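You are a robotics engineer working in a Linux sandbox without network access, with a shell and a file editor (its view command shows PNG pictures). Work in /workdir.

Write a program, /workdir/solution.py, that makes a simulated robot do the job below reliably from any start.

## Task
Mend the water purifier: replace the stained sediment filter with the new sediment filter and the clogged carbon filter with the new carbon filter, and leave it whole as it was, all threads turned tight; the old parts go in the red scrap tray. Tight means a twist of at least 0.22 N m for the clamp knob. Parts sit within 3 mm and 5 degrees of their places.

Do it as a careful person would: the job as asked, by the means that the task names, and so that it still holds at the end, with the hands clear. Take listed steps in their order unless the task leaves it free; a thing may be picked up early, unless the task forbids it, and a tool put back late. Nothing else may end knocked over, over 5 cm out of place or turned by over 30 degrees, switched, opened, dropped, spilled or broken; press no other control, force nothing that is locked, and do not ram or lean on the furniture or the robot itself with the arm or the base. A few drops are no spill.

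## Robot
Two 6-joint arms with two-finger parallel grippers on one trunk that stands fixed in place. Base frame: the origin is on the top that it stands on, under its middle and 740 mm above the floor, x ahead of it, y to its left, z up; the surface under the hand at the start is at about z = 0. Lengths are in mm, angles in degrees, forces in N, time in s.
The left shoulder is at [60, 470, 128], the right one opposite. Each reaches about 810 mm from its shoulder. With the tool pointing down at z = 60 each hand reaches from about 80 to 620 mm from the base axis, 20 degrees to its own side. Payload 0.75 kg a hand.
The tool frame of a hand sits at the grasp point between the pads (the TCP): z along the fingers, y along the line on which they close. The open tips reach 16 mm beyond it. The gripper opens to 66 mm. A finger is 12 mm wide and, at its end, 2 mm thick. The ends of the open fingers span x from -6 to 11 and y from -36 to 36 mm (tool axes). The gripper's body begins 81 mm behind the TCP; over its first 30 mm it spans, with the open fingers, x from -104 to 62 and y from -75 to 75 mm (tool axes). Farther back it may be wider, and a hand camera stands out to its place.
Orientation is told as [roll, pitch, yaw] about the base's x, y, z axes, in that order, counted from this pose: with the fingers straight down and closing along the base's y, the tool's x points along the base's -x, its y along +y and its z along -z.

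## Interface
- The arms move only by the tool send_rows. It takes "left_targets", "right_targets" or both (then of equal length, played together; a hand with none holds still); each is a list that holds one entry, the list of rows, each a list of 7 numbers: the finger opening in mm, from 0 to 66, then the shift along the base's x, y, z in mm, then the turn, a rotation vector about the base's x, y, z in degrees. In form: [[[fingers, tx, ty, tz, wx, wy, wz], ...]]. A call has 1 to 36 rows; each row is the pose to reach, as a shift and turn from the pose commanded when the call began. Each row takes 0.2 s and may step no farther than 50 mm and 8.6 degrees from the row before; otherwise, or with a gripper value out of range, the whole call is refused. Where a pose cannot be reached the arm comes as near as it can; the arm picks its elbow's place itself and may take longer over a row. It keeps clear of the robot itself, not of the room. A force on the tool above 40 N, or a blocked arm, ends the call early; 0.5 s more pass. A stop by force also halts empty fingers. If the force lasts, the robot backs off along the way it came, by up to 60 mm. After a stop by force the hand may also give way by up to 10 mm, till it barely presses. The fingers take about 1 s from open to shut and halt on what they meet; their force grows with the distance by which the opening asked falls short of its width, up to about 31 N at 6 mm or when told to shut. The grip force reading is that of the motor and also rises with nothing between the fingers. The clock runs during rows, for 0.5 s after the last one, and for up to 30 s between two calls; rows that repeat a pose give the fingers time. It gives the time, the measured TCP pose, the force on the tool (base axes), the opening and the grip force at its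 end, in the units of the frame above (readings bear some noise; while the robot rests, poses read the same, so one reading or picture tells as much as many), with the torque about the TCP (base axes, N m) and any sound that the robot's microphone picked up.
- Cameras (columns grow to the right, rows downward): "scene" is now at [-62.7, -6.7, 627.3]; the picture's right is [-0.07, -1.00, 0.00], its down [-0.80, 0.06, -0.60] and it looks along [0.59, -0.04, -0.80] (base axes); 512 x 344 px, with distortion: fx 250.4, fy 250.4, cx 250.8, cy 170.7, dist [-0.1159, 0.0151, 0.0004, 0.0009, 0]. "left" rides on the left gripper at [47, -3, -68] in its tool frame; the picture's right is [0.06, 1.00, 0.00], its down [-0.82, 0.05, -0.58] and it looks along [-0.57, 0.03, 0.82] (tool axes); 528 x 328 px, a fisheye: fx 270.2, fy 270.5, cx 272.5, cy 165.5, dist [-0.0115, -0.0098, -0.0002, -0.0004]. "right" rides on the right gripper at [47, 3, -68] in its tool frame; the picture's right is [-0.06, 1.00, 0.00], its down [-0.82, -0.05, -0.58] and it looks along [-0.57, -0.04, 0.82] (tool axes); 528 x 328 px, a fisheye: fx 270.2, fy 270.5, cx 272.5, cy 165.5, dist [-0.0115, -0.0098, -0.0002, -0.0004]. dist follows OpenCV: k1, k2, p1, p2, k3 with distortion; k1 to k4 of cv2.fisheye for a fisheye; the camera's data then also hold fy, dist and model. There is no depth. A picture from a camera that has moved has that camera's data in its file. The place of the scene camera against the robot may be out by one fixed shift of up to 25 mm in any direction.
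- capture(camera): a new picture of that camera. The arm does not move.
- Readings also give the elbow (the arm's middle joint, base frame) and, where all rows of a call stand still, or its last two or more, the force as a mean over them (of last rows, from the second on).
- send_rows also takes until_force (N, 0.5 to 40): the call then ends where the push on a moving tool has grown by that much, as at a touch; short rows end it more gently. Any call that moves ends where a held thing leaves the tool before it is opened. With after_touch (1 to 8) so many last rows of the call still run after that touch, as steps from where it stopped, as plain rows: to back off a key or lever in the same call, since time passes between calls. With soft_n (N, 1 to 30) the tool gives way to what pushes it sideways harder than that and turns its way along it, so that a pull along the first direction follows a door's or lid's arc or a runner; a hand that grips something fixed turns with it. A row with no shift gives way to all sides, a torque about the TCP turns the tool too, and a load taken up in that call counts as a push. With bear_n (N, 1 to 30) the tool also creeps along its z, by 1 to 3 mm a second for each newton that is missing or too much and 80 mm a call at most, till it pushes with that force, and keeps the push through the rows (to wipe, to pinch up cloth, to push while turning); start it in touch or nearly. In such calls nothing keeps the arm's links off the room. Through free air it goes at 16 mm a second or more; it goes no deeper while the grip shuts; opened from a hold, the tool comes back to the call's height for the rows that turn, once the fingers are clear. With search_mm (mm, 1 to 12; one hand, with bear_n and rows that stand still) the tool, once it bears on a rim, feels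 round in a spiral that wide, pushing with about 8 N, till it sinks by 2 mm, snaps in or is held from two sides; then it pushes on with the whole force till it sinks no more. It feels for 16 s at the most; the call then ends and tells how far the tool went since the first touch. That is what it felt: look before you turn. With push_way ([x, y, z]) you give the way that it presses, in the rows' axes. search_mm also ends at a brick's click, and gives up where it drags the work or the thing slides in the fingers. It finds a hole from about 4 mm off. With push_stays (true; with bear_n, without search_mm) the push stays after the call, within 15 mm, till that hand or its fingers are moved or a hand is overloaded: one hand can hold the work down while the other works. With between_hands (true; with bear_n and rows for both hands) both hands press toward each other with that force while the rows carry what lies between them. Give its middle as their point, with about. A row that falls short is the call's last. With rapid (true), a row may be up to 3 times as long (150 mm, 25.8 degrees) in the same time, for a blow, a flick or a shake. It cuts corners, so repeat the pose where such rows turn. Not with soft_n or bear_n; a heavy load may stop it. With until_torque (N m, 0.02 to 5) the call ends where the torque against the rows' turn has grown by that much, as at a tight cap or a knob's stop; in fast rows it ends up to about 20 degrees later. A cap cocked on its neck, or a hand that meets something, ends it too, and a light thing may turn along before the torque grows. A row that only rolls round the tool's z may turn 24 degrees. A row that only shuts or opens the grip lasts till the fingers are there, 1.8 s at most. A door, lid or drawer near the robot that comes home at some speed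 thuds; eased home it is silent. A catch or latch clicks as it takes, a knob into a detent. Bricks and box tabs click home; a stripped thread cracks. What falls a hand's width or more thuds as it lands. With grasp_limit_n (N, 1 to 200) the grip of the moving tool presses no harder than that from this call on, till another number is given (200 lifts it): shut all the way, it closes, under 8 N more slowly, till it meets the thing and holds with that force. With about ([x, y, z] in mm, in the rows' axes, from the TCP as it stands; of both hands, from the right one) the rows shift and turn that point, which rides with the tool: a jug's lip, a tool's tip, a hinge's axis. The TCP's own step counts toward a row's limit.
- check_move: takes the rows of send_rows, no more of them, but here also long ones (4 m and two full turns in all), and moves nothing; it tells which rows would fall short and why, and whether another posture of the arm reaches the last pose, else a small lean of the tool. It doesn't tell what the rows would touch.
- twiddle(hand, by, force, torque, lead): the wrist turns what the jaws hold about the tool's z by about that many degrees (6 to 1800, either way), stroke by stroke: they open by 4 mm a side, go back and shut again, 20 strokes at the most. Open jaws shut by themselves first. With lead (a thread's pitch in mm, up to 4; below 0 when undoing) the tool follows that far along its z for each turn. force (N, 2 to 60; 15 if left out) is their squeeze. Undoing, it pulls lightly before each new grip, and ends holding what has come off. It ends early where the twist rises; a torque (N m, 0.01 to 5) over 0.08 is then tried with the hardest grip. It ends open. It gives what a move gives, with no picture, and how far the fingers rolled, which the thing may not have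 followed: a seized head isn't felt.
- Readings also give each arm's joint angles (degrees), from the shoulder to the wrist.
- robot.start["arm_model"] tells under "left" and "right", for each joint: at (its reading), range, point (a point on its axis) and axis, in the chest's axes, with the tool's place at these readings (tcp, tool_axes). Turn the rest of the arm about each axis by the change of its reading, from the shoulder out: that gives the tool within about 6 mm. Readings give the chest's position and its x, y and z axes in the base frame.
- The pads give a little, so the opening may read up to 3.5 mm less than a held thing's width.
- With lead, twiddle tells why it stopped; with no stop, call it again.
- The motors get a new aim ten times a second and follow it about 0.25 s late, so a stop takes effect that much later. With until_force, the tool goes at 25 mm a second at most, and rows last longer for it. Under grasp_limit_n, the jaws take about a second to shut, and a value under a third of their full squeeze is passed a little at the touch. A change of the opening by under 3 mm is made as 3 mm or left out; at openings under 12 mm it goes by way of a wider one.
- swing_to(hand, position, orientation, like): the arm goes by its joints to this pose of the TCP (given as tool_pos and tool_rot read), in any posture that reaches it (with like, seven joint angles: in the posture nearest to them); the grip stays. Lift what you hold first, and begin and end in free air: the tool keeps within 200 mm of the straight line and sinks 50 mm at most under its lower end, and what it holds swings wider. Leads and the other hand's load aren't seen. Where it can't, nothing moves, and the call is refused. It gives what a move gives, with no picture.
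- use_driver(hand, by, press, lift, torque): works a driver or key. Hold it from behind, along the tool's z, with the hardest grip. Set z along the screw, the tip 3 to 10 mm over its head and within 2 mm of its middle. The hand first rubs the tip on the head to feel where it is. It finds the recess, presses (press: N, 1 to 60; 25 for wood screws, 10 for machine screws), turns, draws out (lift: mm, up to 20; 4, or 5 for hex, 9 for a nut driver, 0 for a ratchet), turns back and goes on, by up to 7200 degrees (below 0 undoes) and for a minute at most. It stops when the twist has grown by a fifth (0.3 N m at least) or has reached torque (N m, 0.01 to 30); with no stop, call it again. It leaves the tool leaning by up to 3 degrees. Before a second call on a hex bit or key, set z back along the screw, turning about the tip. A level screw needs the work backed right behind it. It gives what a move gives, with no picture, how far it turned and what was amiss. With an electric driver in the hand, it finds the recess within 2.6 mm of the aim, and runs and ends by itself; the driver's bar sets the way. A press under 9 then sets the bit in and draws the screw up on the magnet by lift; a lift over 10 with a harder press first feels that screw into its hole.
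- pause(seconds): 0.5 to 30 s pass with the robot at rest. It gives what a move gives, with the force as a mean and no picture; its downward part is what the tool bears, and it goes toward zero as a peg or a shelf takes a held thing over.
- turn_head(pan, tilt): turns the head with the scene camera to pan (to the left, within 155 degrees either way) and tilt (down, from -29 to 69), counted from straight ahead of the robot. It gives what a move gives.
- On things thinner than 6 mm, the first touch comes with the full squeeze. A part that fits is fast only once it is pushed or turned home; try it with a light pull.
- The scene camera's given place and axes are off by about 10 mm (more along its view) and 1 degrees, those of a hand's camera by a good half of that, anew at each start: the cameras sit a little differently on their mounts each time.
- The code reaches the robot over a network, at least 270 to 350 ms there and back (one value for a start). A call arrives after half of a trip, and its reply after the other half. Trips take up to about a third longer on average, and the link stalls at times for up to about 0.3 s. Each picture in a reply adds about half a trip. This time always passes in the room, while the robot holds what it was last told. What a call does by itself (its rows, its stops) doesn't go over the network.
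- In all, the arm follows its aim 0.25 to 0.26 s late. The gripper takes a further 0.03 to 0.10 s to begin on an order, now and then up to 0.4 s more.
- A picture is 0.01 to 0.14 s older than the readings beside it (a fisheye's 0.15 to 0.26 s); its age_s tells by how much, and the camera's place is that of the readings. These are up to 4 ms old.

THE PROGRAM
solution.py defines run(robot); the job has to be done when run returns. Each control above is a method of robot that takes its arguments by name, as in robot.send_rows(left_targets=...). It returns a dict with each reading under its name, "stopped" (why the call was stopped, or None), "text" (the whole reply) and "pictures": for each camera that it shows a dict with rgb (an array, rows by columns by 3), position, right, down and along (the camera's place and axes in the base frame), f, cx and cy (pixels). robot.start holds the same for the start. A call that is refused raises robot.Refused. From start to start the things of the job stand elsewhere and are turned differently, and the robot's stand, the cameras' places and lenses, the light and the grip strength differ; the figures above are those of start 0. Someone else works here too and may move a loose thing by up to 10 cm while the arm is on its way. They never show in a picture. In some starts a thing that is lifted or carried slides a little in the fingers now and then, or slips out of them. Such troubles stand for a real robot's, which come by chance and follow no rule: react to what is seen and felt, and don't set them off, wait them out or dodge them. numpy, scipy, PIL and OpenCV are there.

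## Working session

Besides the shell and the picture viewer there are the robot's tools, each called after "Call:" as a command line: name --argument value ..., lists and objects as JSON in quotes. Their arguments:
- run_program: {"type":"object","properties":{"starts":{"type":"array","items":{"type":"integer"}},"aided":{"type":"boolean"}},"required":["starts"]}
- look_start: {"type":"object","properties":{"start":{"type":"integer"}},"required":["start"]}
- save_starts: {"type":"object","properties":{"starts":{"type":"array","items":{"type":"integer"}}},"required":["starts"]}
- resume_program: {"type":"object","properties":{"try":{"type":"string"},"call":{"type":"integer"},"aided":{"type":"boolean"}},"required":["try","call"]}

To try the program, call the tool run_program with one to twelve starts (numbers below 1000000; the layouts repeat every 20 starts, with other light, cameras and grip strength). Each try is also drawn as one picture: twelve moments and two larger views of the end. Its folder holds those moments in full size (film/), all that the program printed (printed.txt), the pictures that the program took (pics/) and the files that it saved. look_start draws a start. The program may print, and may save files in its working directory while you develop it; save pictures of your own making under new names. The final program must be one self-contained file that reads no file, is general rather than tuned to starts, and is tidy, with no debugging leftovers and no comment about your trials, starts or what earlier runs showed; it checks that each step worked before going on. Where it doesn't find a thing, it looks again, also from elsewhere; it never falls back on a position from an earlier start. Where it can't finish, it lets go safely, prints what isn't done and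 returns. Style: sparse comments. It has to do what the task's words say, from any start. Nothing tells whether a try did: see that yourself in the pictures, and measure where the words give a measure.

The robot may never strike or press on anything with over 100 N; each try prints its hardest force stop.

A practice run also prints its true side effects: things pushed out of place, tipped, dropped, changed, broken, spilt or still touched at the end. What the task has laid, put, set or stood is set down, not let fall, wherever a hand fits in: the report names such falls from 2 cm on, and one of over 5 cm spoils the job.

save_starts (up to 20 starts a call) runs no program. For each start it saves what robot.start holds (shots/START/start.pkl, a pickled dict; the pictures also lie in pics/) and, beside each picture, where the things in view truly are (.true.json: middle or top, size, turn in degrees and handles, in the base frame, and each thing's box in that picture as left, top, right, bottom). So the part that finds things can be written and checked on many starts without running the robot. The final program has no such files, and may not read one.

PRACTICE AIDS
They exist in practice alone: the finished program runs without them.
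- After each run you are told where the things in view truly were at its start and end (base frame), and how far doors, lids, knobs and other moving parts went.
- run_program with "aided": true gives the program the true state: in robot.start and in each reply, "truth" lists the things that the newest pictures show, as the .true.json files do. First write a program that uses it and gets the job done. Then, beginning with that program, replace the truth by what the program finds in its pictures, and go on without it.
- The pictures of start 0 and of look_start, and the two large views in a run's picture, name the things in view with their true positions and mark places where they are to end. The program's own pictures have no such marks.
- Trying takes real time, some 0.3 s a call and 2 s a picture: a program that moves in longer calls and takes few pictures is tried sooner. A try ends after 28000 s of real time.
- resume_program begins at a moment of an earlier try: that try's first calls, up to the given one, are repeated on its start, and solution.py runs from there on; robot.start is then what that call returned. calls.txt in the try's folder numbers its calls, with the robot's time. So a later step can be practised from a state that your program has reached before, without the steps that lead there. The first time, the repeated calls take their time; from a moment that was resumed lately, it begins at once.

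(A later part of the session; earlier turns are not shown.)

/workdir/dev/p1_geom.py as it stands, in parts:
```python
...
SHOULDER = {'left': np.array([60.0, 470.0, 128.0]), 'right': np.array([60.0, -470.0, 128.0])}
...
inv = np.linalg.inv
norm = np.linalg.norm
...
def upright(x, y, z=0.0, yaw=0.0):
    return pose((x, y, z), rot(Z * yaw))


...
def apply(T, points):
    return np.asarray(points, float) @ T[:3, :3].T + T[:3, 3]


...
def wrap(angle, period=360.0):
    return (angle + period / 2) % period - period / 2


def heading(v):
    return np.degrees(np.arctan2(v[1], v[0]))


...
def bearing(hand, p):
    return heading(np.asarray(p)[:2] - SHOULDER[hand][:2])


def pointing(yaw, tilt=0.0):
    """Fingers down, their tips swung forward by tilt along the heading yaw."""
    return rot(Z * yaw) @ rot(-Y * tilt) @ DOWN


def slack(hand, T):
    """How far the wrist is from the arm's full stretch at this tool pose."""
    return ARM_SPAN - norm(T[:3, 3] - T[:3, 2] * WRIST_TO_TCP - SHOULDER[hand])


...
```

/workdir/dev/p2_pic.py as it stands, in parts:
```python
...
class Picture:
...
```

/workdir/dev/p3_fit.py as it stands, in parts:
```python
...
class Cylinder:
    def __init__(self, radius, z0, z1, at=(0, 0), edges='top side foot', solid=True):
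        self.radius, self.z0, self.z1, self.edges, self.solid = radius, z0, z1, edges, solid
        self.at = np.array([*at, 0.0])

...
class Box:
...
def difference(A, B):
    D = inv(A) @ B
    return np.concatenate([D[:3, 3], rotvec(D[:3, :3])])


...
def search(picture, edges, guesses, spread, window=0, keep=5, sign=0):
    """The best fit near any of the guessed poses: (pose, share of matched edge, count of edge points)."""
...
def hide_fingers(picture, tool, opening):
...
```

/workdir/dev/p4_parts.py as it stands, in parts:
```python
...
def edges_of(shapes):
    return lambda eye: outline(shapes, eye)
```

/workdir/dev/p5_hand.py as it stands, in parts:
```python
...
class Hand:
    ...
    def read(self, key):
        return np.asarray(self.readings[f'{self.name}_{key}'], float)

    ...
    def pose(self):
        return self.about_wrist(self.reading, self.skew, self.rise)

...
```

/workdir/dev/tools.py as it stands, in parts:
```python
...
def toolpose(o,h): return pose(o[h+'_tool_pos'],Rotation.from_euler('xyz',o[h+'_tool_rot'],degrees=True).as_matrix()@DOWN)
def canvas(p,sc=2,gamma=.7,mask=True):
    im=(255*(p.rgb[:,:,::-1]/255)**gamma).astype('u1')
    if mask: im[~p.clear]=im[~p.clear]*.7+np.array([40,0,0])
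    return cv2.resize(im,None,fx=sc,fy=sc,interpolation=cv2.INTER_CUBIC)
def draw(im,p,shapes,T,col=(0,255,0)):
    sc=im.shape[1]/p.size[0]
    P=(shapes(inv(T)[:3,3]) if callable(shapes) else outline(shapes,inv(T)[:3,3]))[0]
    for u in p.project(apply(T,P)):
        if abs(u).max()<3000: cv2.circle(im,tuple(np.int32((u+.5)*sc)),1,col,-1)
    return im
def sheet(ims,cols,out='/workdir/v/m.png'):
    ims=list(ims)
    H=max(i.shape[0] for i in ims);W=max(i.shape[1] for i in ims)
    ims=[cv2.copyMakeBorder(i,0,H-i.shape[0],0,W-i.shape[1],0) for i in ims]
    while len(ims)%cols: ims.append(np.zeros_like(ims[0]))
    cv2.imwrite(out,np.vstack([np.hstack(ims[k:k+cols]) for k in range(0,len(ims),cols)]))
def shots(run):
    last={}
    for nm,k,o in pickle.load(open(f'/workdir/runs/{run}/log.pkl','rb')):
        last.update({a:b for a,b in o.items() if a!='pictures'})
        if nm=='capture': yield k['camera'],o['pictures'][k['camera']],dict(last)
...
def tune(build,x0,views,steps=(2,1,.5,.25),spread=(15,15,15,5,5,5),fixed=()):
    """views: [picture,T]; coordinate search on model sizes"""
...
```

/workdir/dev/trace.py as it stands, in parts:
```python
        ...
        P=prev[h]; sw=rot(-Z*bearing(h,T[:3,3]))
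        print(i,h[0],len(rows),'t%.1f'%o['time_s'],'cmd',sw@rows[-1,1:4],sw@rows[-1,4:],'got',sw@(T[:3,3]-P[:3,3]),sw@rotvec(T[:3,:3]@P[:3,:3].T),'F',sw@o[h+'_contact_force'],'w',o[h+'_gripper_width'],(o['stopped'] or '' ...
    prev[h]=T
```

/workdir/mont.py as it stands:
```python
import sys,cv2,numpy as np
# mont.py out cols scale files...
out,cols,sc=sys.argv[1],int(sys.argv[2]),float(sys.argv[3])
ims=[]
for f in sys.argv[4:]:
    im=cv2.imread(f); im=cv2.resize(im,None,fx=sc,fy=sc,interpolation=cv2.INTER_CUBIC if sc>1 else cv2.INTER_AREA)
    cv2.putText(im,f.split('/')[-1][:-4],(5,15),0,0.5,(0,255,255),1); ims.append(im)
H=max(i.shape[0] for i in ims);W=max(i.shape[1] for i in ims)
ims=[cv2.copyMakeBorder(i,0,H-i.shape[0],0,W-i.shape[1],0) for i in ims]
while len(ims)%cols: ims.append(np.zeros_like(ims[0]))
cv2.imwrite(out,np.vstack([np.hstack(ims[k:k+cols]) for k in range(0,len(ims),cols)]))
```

View /workdir/v/m.png

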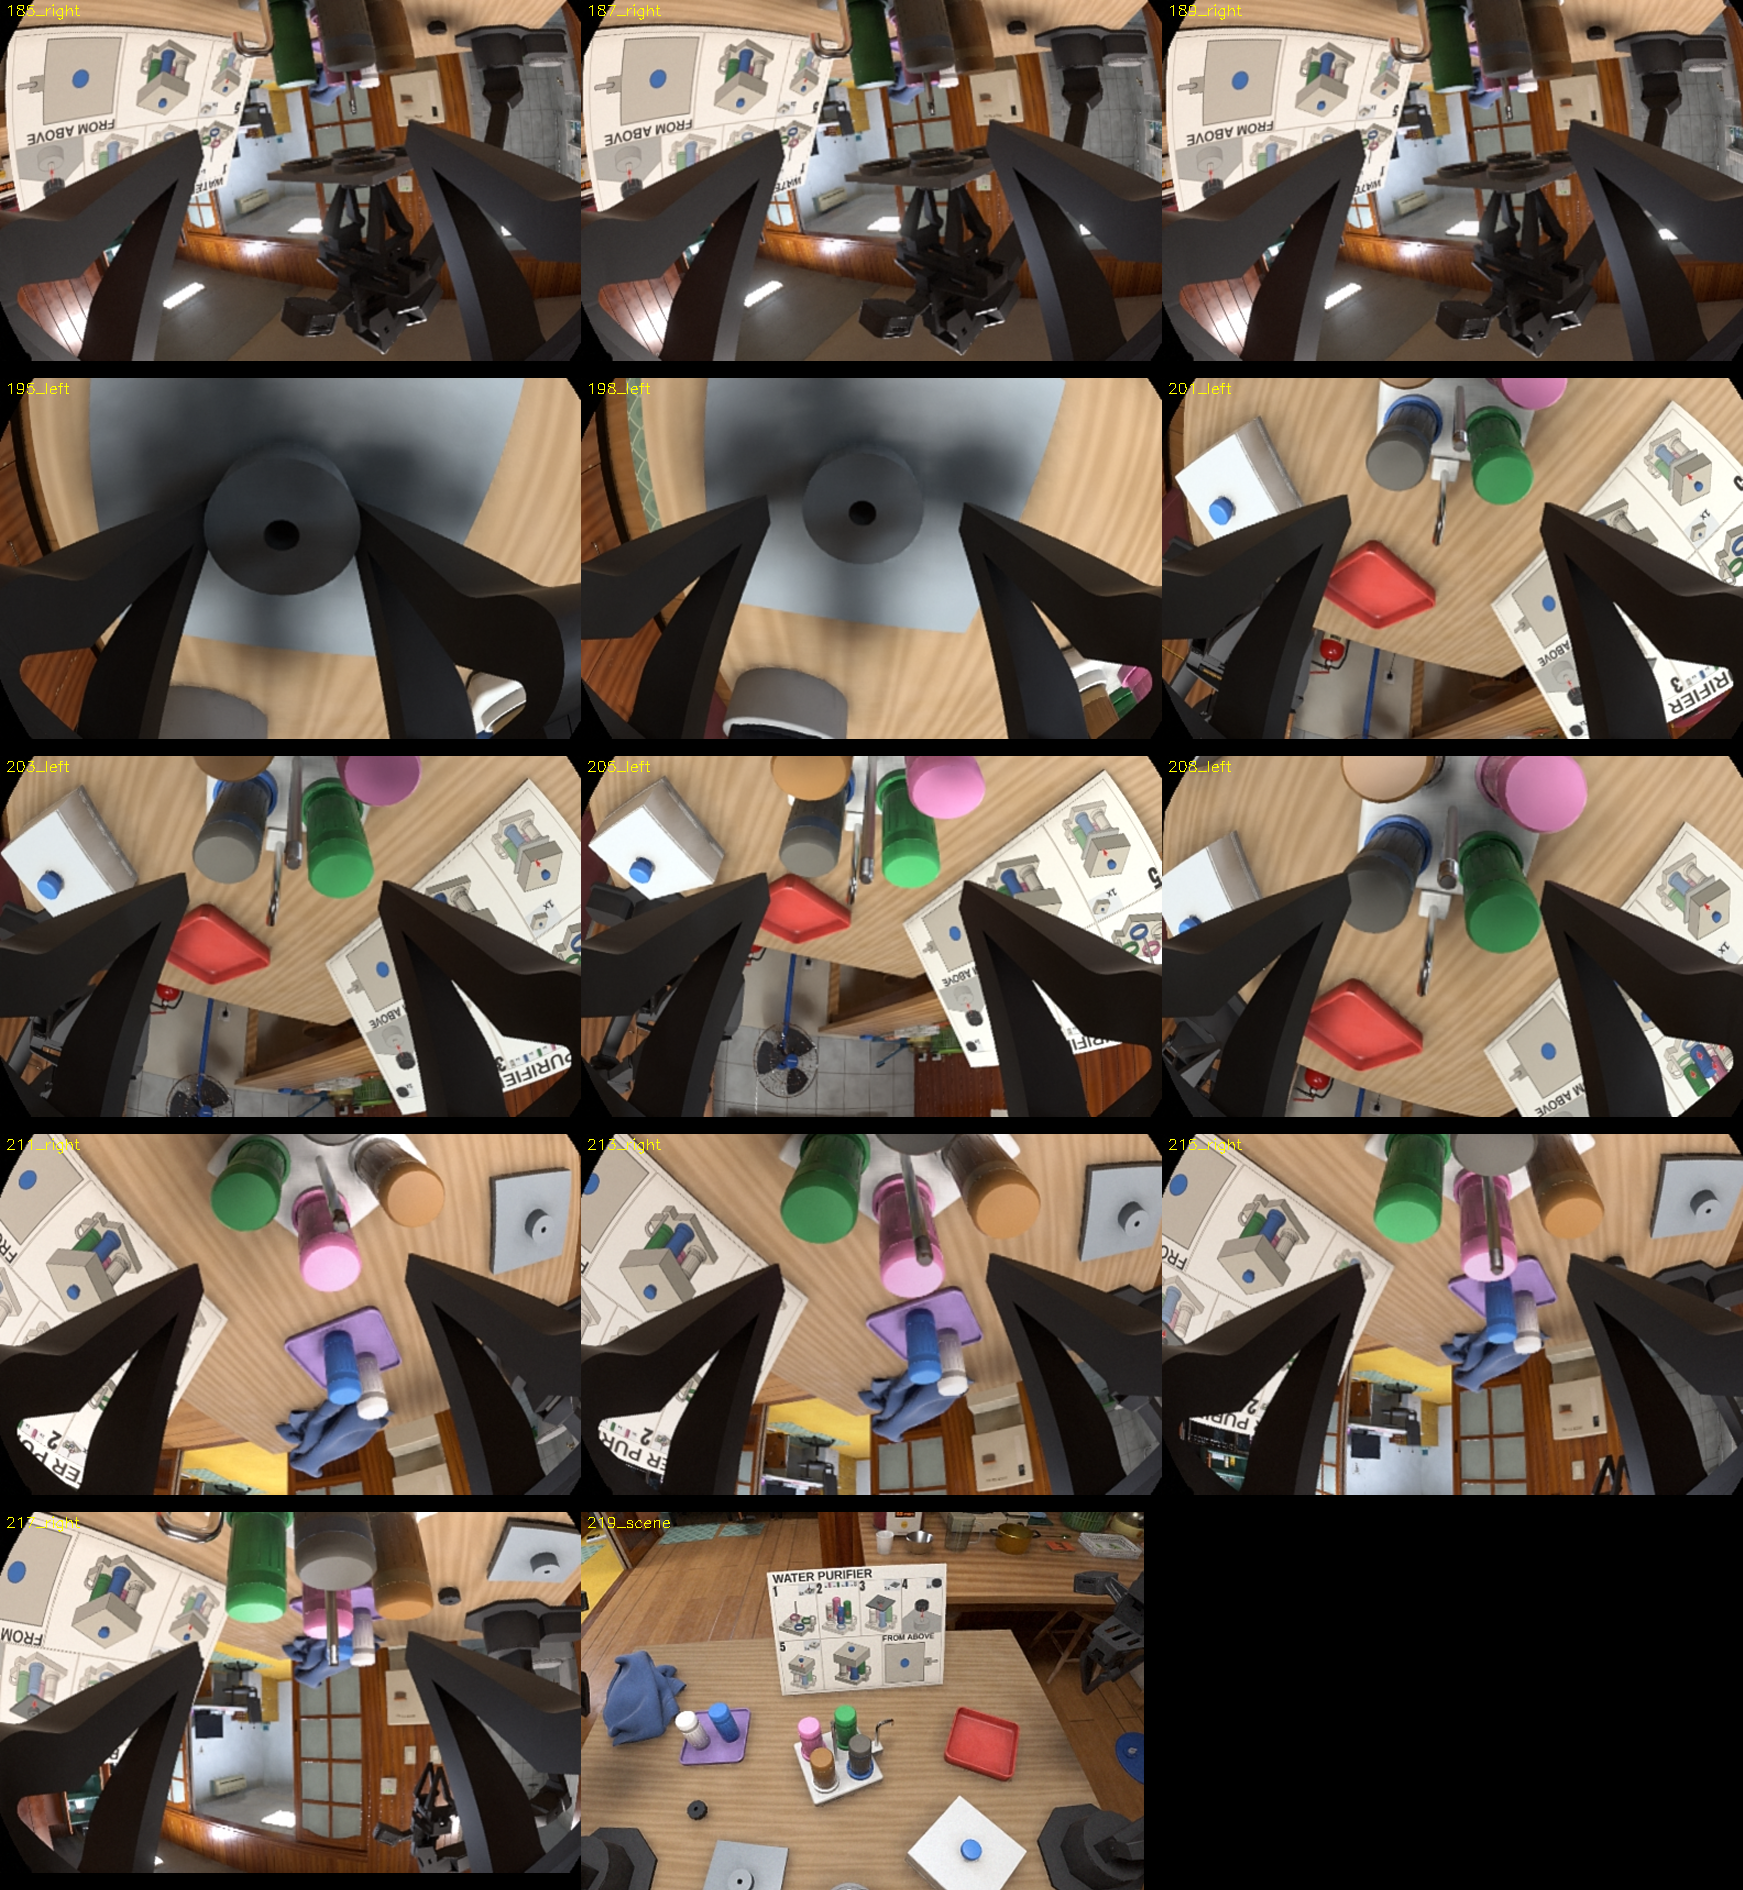

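```bash
cd /workdir && cat > dev/zoom.py <<'EOF'
import sys,cv2,numpy as np
# zoom.py cols scale file:x0,y0,x1,y1[:flip] ...
exec(open('/workdir/dev/tools.py').read())
ims=[]
for a in sys.argv[3:]:
    f,b,*fl=a.split(':'); x0,y0,x1,y1=map(int,b.split(','))
    im=cv2.imread(f)[y0:y1,x0:x1]; im=(255*(im/255)**.6).astype('u1')
    im=cv2.resize(im,None,fx=float(sys.argv[2]),fy=float(sys.argv[2]),interpolation=cv2.INTER_CUBIC)
    ims.append(im[::-1,::-1].copy() if fl else im)
sheet(ims,int(sys.argv[1]))
EOF
P=runs/015_start14/pics; python3 dev/zoom.py 2 4 $P/187_right.png:200,0,420,190:f $P/217_right.png:190,0,410,170:f $P/201_left.png:150,0,370,160:f $P/211_right.png:180,0,420,160:f
```

```text
(no output)
```

View /workdir/v/m.png

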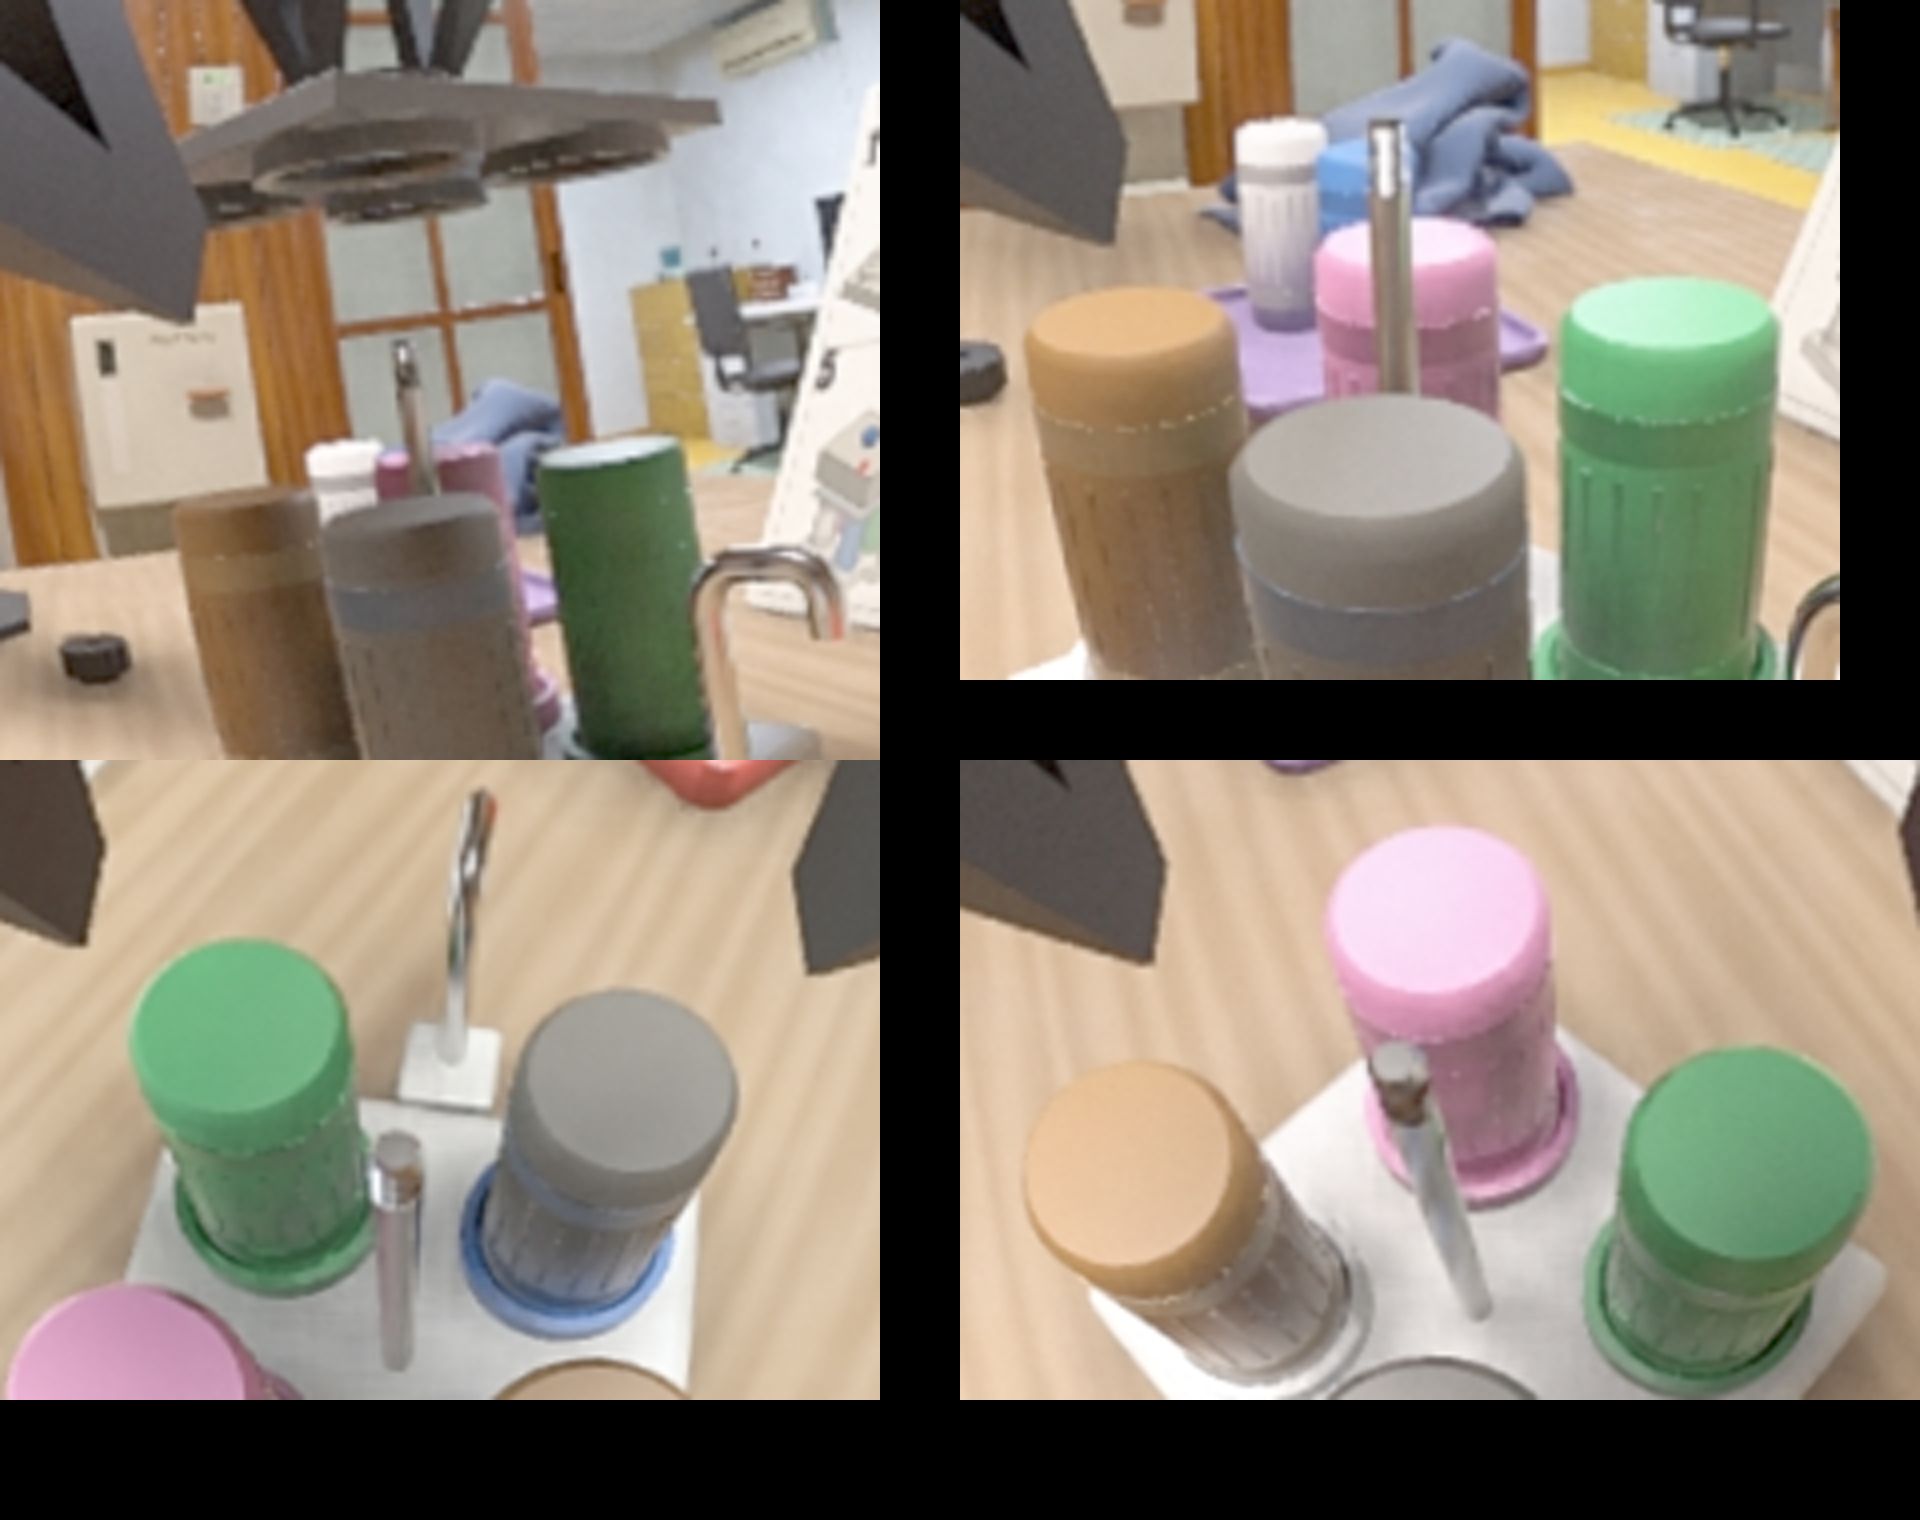

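```bash
cd /workdir && cat > dev/a6.py <<'EOF'
exec(open('/workdir/dev/tools.py').read())
np.set_printoptions(precision=0)
def need(h,p,z,sl=12):
    for t in range(0,70):
        if slack(h,pose([p[0],p[1],z],pointing(bearing(h,p),t)))>sl: return t
    return 99
for s in range(20):
    T={t['name']:t for t in json.load(open(f'shots/{s}/pics/000_scene.true.json'))['things']}
    c=T['purifier cover']; W=upright(*c['centre'][:2],0,c['yaw'])
    out=f"{s:2d} c{W[:2,3]} y{c['yaw']:5.0f} "
    for nm,l in (('sed',(-38,-38,0)),('carb',(38,-38,0))):
        p=apply(W,l)
        for h in SHOULDER:
            rod=wrap(heading(W[:3,3]-p)-bearing(h,p))
            out+=f"|{nm} {h[0]} {norm((p-SHOULDER[h])[:2]):4.0f} t{need(h,p,145):2d}/{need(h,p,230):2d} rod{rod:5.0f} "
    out+=f"| knob L{need('left',W[:3,3],195):2d} R{need('right',W[:3,3],195):2d} cover L{need('left',W[:3,3],270):2d} R{need('right',W[:3,3],270):2d}"
    print(out, np.array(T['red scrap tray']['centre'][:2]), np.array(T['purple spares tray']['centre'][:2]))
EOF
python3 dev/a6.py
cat > dev/a7.py <<'EOF'
exec(open('/workdir/dev/tools.py').read())
st=pickle.load(open('runs/015_start14/state.pkl','rb'))
S=[(-38,-38),(38,-38),(38,38),(-38,38)]
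def build(d=38,hb=76,zb=26,rr=28,zr=36,rf=22,zf=123.5,rod=4,zrod=166,rt=19.5):
    m=[Box(hb,0,zb,edges='top',chamfer=8),Cylinder(rod,zb,zrod,edges='top side')]
    for a in S:
        a=np.sign(a)*d
        m+=[Cylinder(rr,zb,zr,a,edges='top'),Cylinder(rf,zb,zf,a,edges='side top')]
    return m
views=[];ims=[]
W=upright(295,16,0,-70)
for h,d,o in list(shots('015_start14'))[-9:-1]:
    p=Picture(d); M=np.array(st[h][0]); hide_fingers(p,M,o[h+'_gripper_width'])
    G=M@inv(toolpose(o,h))@W
    m=build()
    T,q,n=search(p,edges_of(m),[G@pose([x,y,z]) for x in (-8,8) for y in (-8,8) for z in (-5,5)],[15,15,15,5,5,5],40,8)
    print(h,q,n,difference(G,T)); views.append([p,T])
x=tune(build,dict(d=38,hb=76,zb=26,rr=28,zr=36,rf=22,zf=123.5,rod=4,zrod=166),views,fixed=('d','zb'))
sheet([draw(canvas(p)[:420,200:860].copy() if 0 else canvas(p),p,build(**x),T)[:420,200:860] for p,T in views],3)
EOF
python3 dev/a7.py
```

```text
 0 c[264. -94.] y -132 |sed l  549 t 0/11 rod  -19 |sed r  474 t 0/ 0 rod -152 |carb l  586 t10/20 rod   78 |carb r  402 t 0/ 0 rod  -65 | knob L19 R 0 cover L30 R 0 [ 302. -334.] [300. 253.]
 1 c[241.  -6.] y  -49 |sed l  489 t 0/ 0 rod   71 |sed r  485 t 0/ 0 rod  -79 |carb l  558 t 2/13 rod  157 |carb r  447 t 0/ 0 rod   19 | knob L 0 R 0 cover L 7 R 4 [ 324. -295.] [346. 303.]
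 2 c[229. -72.] y  -39 |sed l  560 t 2/14 rod   84 |sed r  409 t 0/ 0 rod  -68 |carb l  621 t19/29 rod  170 |carb r  386 t 0/ 0 rod   33 | knob L11 R 0 cover L22 R 0 [ 284. -423.] [330. 185.]
 3 c[356.  23.] y -137 |sed l  493 t 0/ 0 rod  -39 |sed r  623 t20/30 rod -153 |carb l  507 t 0/ 0 rod   59 |carb r  551 t 0/11 rod  -66 | knob L 2 R13 cover L14 R24 [ 364. -238.] [373. 291.]
 4 c[285.  84.] y  -82 |sed l  398 t 0/ 0 rod   26 |sed r  614 t17/27 rod -110 |carb l  470 t 0/ 0 rod  119 |carb r  546 t 0/10 rod  -16 | knob L 0 R19 cover L 0 R29 [ 226. -266.] [283. 296.]
 5 c[383.  22.] y -130 |sed l  507 t 0/ 0 rod  -34 |sed r  632 t22/32 rod -145 |carb l  527 t 0/ 5 rod   64 |carb r  557 t 2/13 rod  -56 | knob L 7 R16 cover L18 R27 [ 407. -240.] [363. 288.]
 6 c[268.   1.] y -125 |sed l  461 t 0/ 0 rod  -16 |sed r  560 t 3/14 rod -149 |carb l  503 t 0/ 0 rod   82 |carb r  487 t 0/ 0 rod  -61 | knob L 0 R 0 cover L 8 R 8 [ 330. -288.] [391. 291.]
 7 c[267. -41.] y  -55 |sed l  525 t 0/ 4 rod   63 |sed r  465 t 0/ 0 rod  -81 |carb l  598 t13/23 rod  151 |carb r  425 t 0/ 0 rod   18 | knob L 6 R 0 cover L18 R 0 [ 375. -345.] [379. 253.]
 8 c[211.  17.] y  -42 |sed l  466 t 0/ 0 rod   81 |sed r  494 t 0/ 0 rod  -76 |carb l  529 t 0/ 6 rod  166 |carb r  460 t 0/ 0 rod   23 | knob L 0 R 0 cover L 0 R 7 [ 462. -217.] [359. 292.]
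 9 c[303. -10.] y -120 |sed l  486 t 0/ 0 rod  -13 |sed r  561 t 3/14 rod -141 |carb l  530 t 0/ 6 rod   84 |carb r  485 t 0/ 0 rod  -52 | knob L 3 R 0 cover L14 R10 [ 428. -292.] [360. 287.]
10 c[229. -16.] y -168 |sed l  483 t 0/ 0 rod  -57 |sed r  537 t 0/ 8 rod  169 |carb l  473 t 0/ 0 rod   42 |carb r  499 t 0/ 0 rod -109 | knob L 0 R 0 cover L 8 R 0 [ 373. -307.] [315. 252.]
11 c[280. -51.] y  -83 |sed l  519 t 0/ 3 rod   32 |sed r  486 t 0/ 0 rod -107 |carb l  594 t12/22 rod  124 |carb r  420 t 0/ 0 rod  -12 | knob L10 R 0 cover L21 R 0 [ 388. -345.] [386. 296.]
12 c[214. -25.] y  -75 |sed l  480 t 0/ 0 rod   47 |sed r  484 t 0/ 0 rod -107 |carb l  556 t 1/13 rod  137 |carb r  418 t 0/ 0 rod  -12 | knob L 0 R 0 cover L 9 R 0 [ 370. -280.] [358. 285.]
13 c[216.  30.] y -134 |sed l  416 t 0/ 0 rod  -21 |sed r  575 t 7/18 rod -163 |carb l  453 t 0/ 0 rod   78 |carb r  509 t 0/ 0 rod  -77 | knob L 0 R 0 cover L 0 R11 [ 340. -267.] [386. 240.]
14 c[295.  16.] y  -70 |sed l  470 t 0/ 0 rod   42 |sed r  542 t 0/ 9 rod  -95 |carb l  546 t 0/10 rod  132 |carb r  486 t 0/ 0 rod    1 | knob L 0 R 3 cover L 8 R15 [ 324. -313.] [382. 302.]
15 c[341.  25.] y -116 |sed l  474 t 0/ 0 rod  -15 |sed r  606 t15/25 rod -135 |carb l  517 t 0/ 2 rod   83 |carb r  530 t 0/ 6 rod  -45 | knob L 0 R11 cover L11 R22 [ 382. -377.] [386. 243.]
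16 c[349.  77.] y -100 |sed l  434 t 0/ 0 rod   -1 |sed r  645 t26/35 rod -121 |carb l  490 t 0/ 0 rod   95 |carb r  571 t 6/17 rod  -30 | knob L 0 R24 cover L 1 R34 [ 317. -307.] [340. 288.]
17 c[301. -67.] y  -90 |sed l  539 t 0/ 8 rod   23 |sed r  485 t 0/ 0 rod -110 |carb l  610 t16/26 rod  116 |carb r  418 t 0/ 0 rod  -16 | knob L16 R 0 cover L27 R 0 [ 348. -320.] [337. 248.]
18 c[333.  17.] y  -78 |sed l  481 t 0/ 0 rod   29 |sed r  564 t 4/15 rod  -99 |carb l  555 t 1/12 rod  121 |carb r  505 t 0/ 0 rod   -4 | knob L 0 R 8 cover L12 R20 [ 278. -268.] [320. 254.]
19 c[331. -51.] y  -86 |sed l  538 t 0/ 8 rod   24 |sed r  509 t 0/ 0 rod -104 |carb l  609 t16/26 rod  116 |carb r  446 t 0/ 0 rod   -9 | knob L16 R 0 cover L27 R 4 [ 340. -333.] [338. 298.]
left 0.7523610671462776 423 [-7.39  4.49 -0.01  0.18  0.92 -0.66]
left 0.7854762233905836 400 [-5.79  4.55 -0.87  0.32  0.74 -0.7 ]
left 0.7754033504022892 386 [-5.28  4.21 -1.7   0.35  0.71 -0.92]
left 0.7223554306076353 485 [-6.84  4.28  1.27  0.16  1.25 -0.77]
right 0.7253545829374024 494 [-8.02 17.34 -1.05  3.96 -0.33 -2.33]
right 0.7513674237070194 460 [-8.94 14.45  1.66  3.85  0.11 -1.41]
right 0.7422462474172189 431 [-9.82 12.99  5.43  3.83  0.41 -1.  ]
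right 0.6950621571412342 376 [-12.76   3.04  10.76   2.86   0.54   0.06]
2 {'d': 38, 'hb': 74, 'zb': 26, 'rr': 28, 'zr': 38, 'rf': 22, 'zf': 123.5, 'rod': 4, 'zrod': 164} 0.7679
1 {'d': 38, 'hb': 74, 'zb': 26, 'rr': 28, 'zr': 38, 'rf': 22, 'zf': 123.5, 'rod': 4, 'zrod': 164} 0.7679
0.5 {'d': 38, 'hb': 74.5, 'zb': 26, 'rr': 28, 'zr': 37.5, 'rf': 22, 'zf': 123.5, 'rod': 4, 'zrod': 164} 0.7701
0.25 {'d': 38, 'hb': 74.5, 'zb': 26, 'rr': 27.75, 'zr': 37.5, 'rf': 22, 'zf': 123.5, 'rod': 4, 'zrod': 164} 0.7719
```

View /workdir/v/m.png

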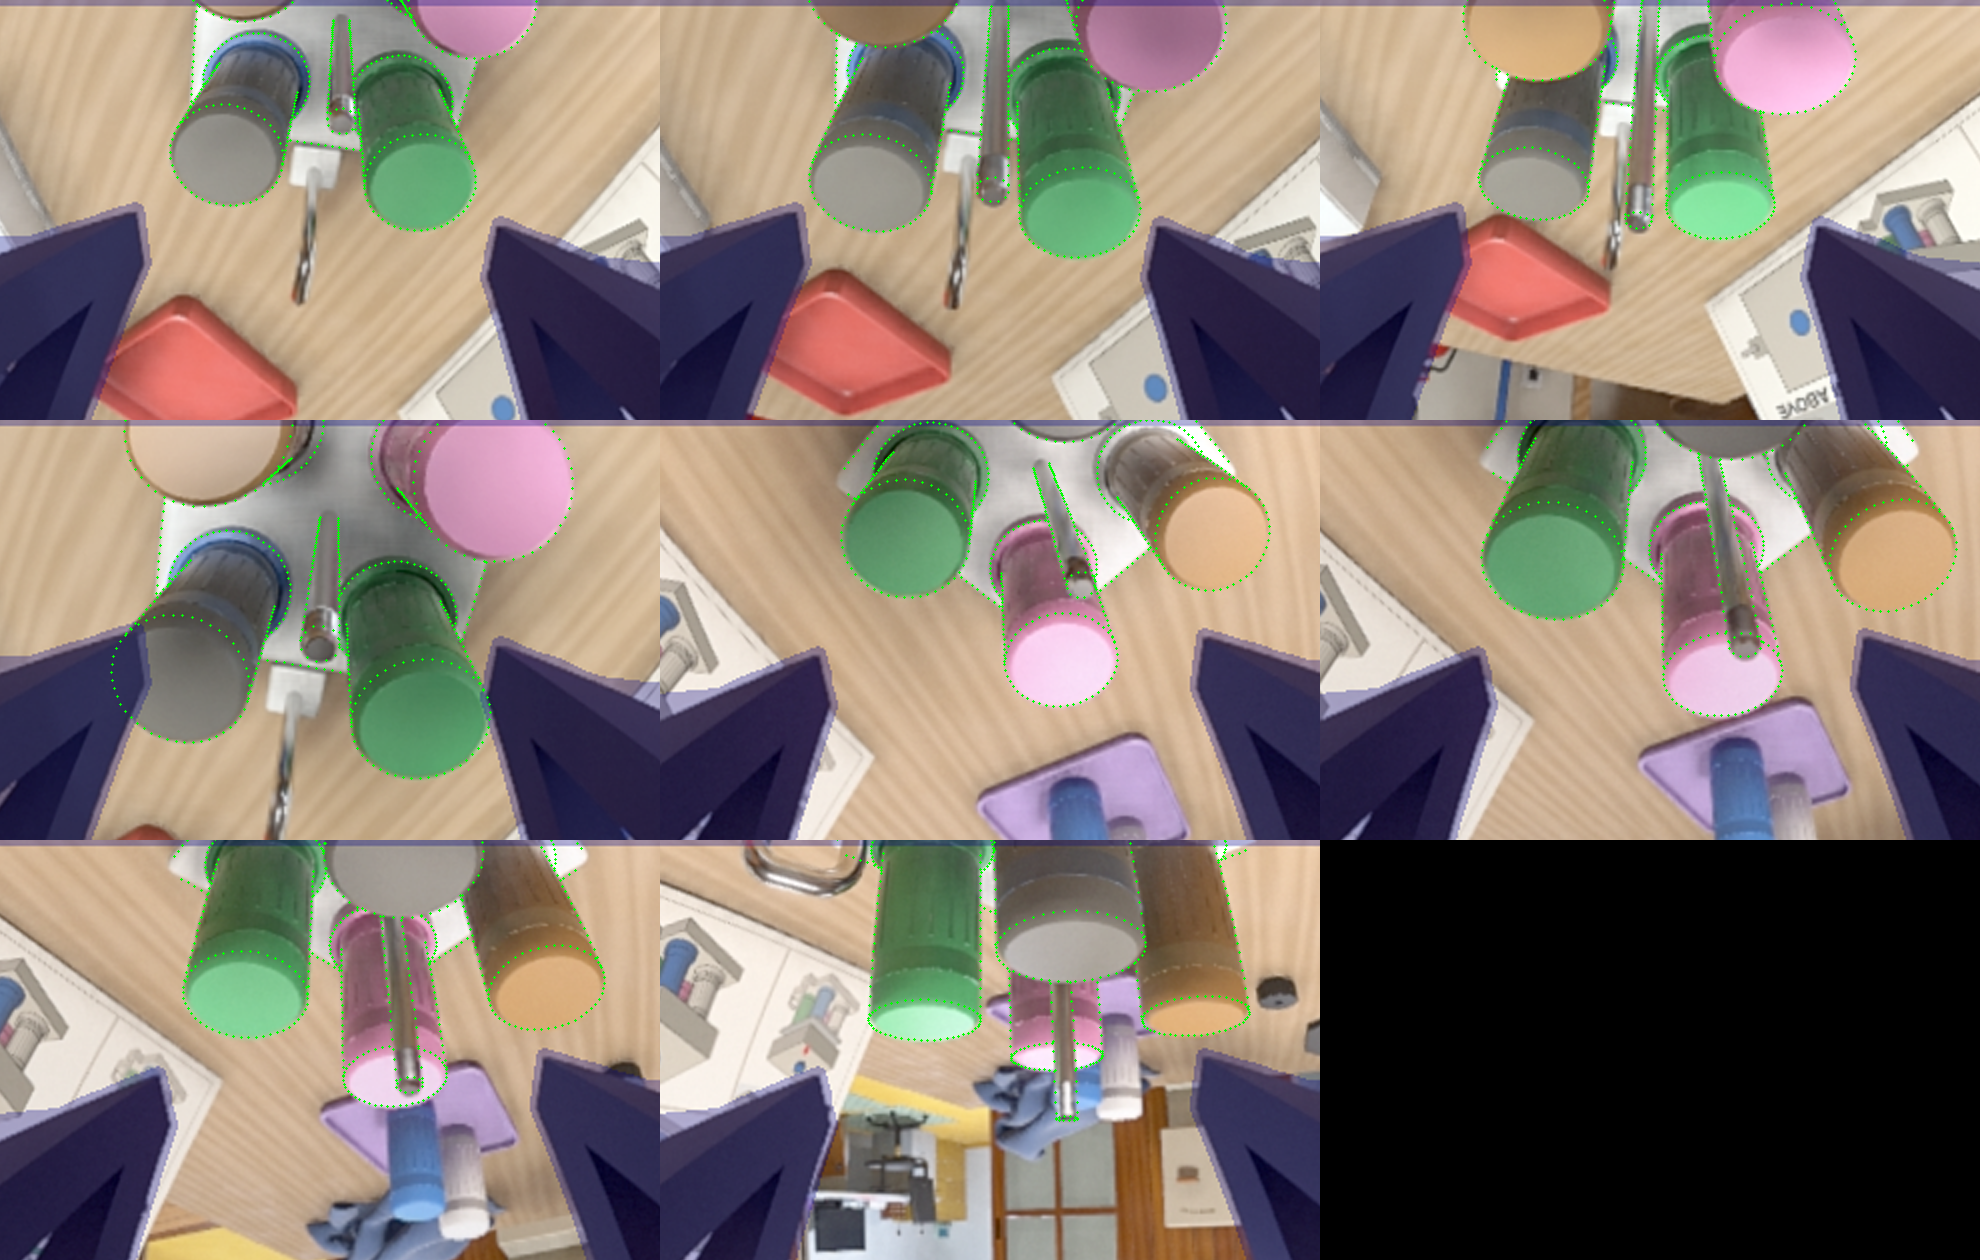

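```bash
cd /workdir && P=runs/015_start14; ls $P/film; python3 dev/zoom.py 2 4 $P/pics/187_right.png:230,130,440,328:f $P/pics/217_right.png:330,170,528,328:f; cp v/m.png v/a.png; python3 mont.py v/b.png 3 1 $(ls $P/film/*.png | head -6)
```

```text
00_324s.png
01_345s.png
02_345s.png
03_364s.png
04_384s.png
05_407s.png
06_407s.png
07_432s.png
08_457s.png
09_478s.png
10_478s.png
11_478s.png
```

View /workdir/v/a.png

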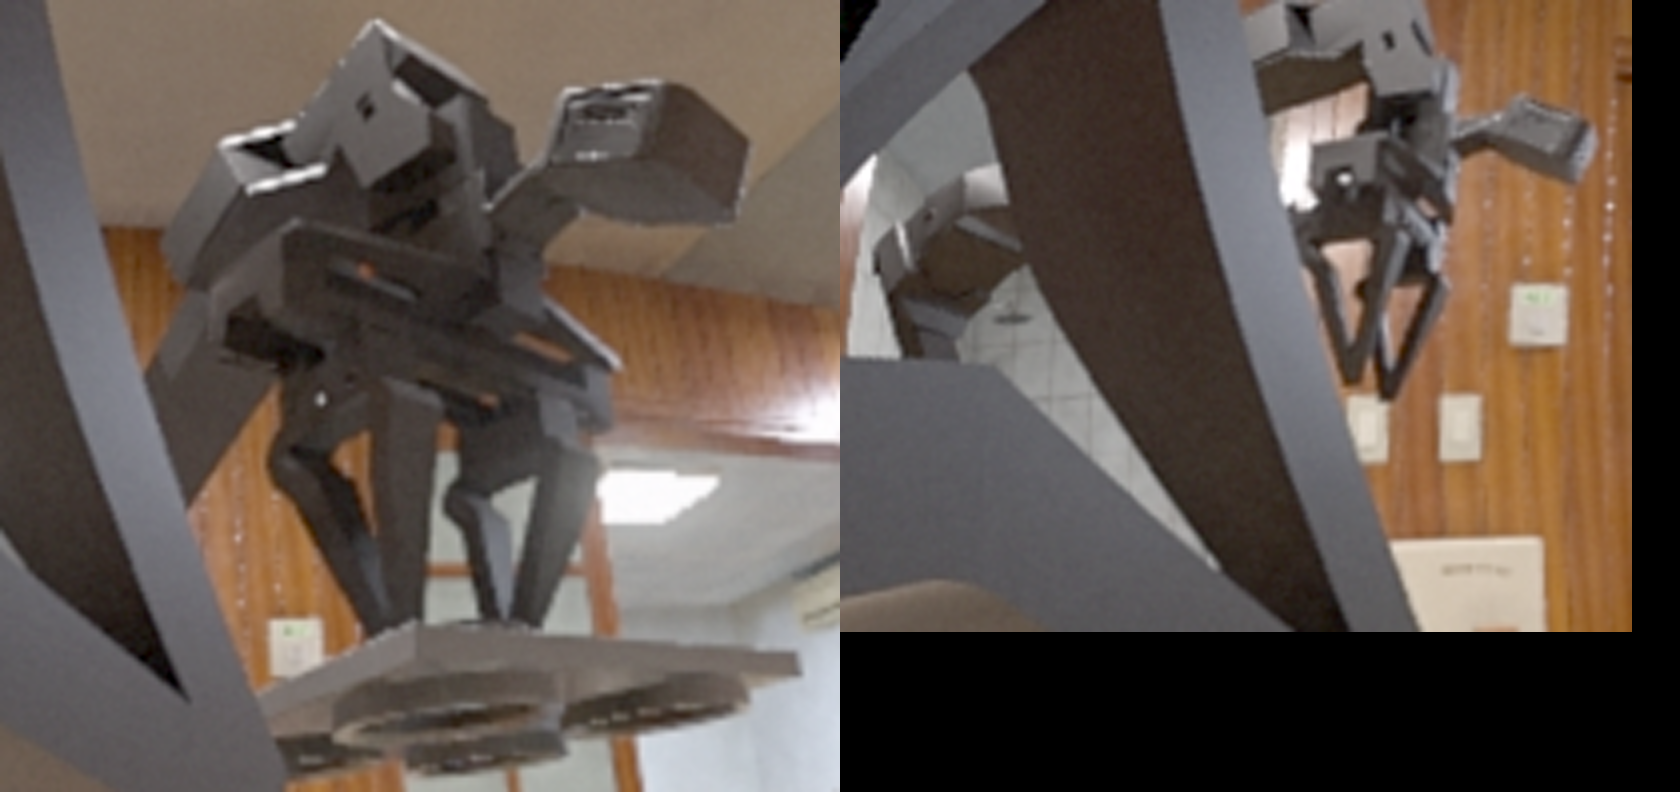

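View /workdir/runs/015_start14/film.png

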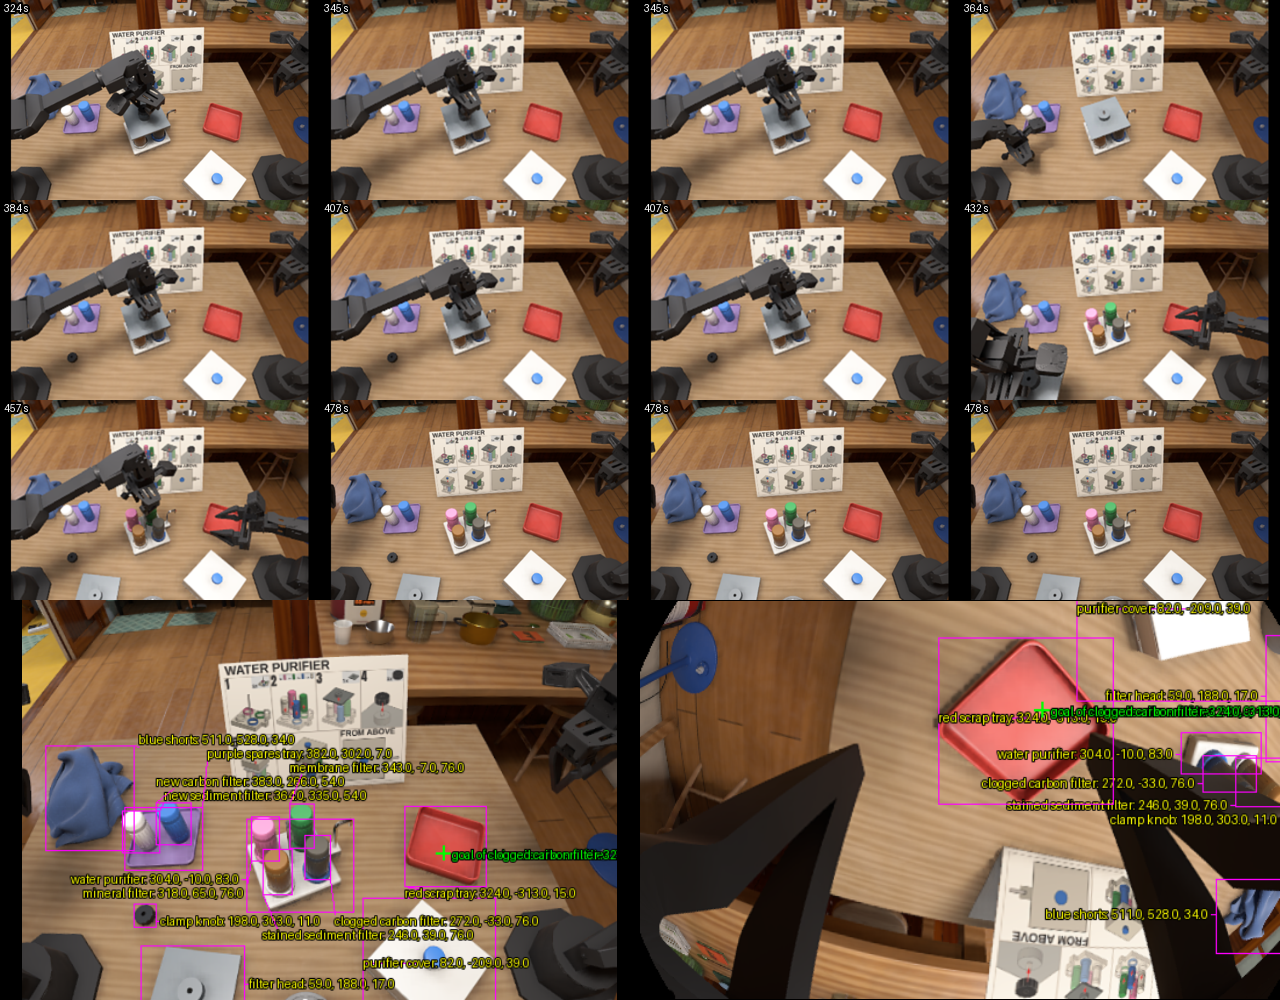

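```bash
cd /workdir && python3 mont.py v/m.png 5 0.78 $(for s in $(seq 0 19); do echo shots/$s/pics/000_scene.png; done)
```

```text
(no output)
```

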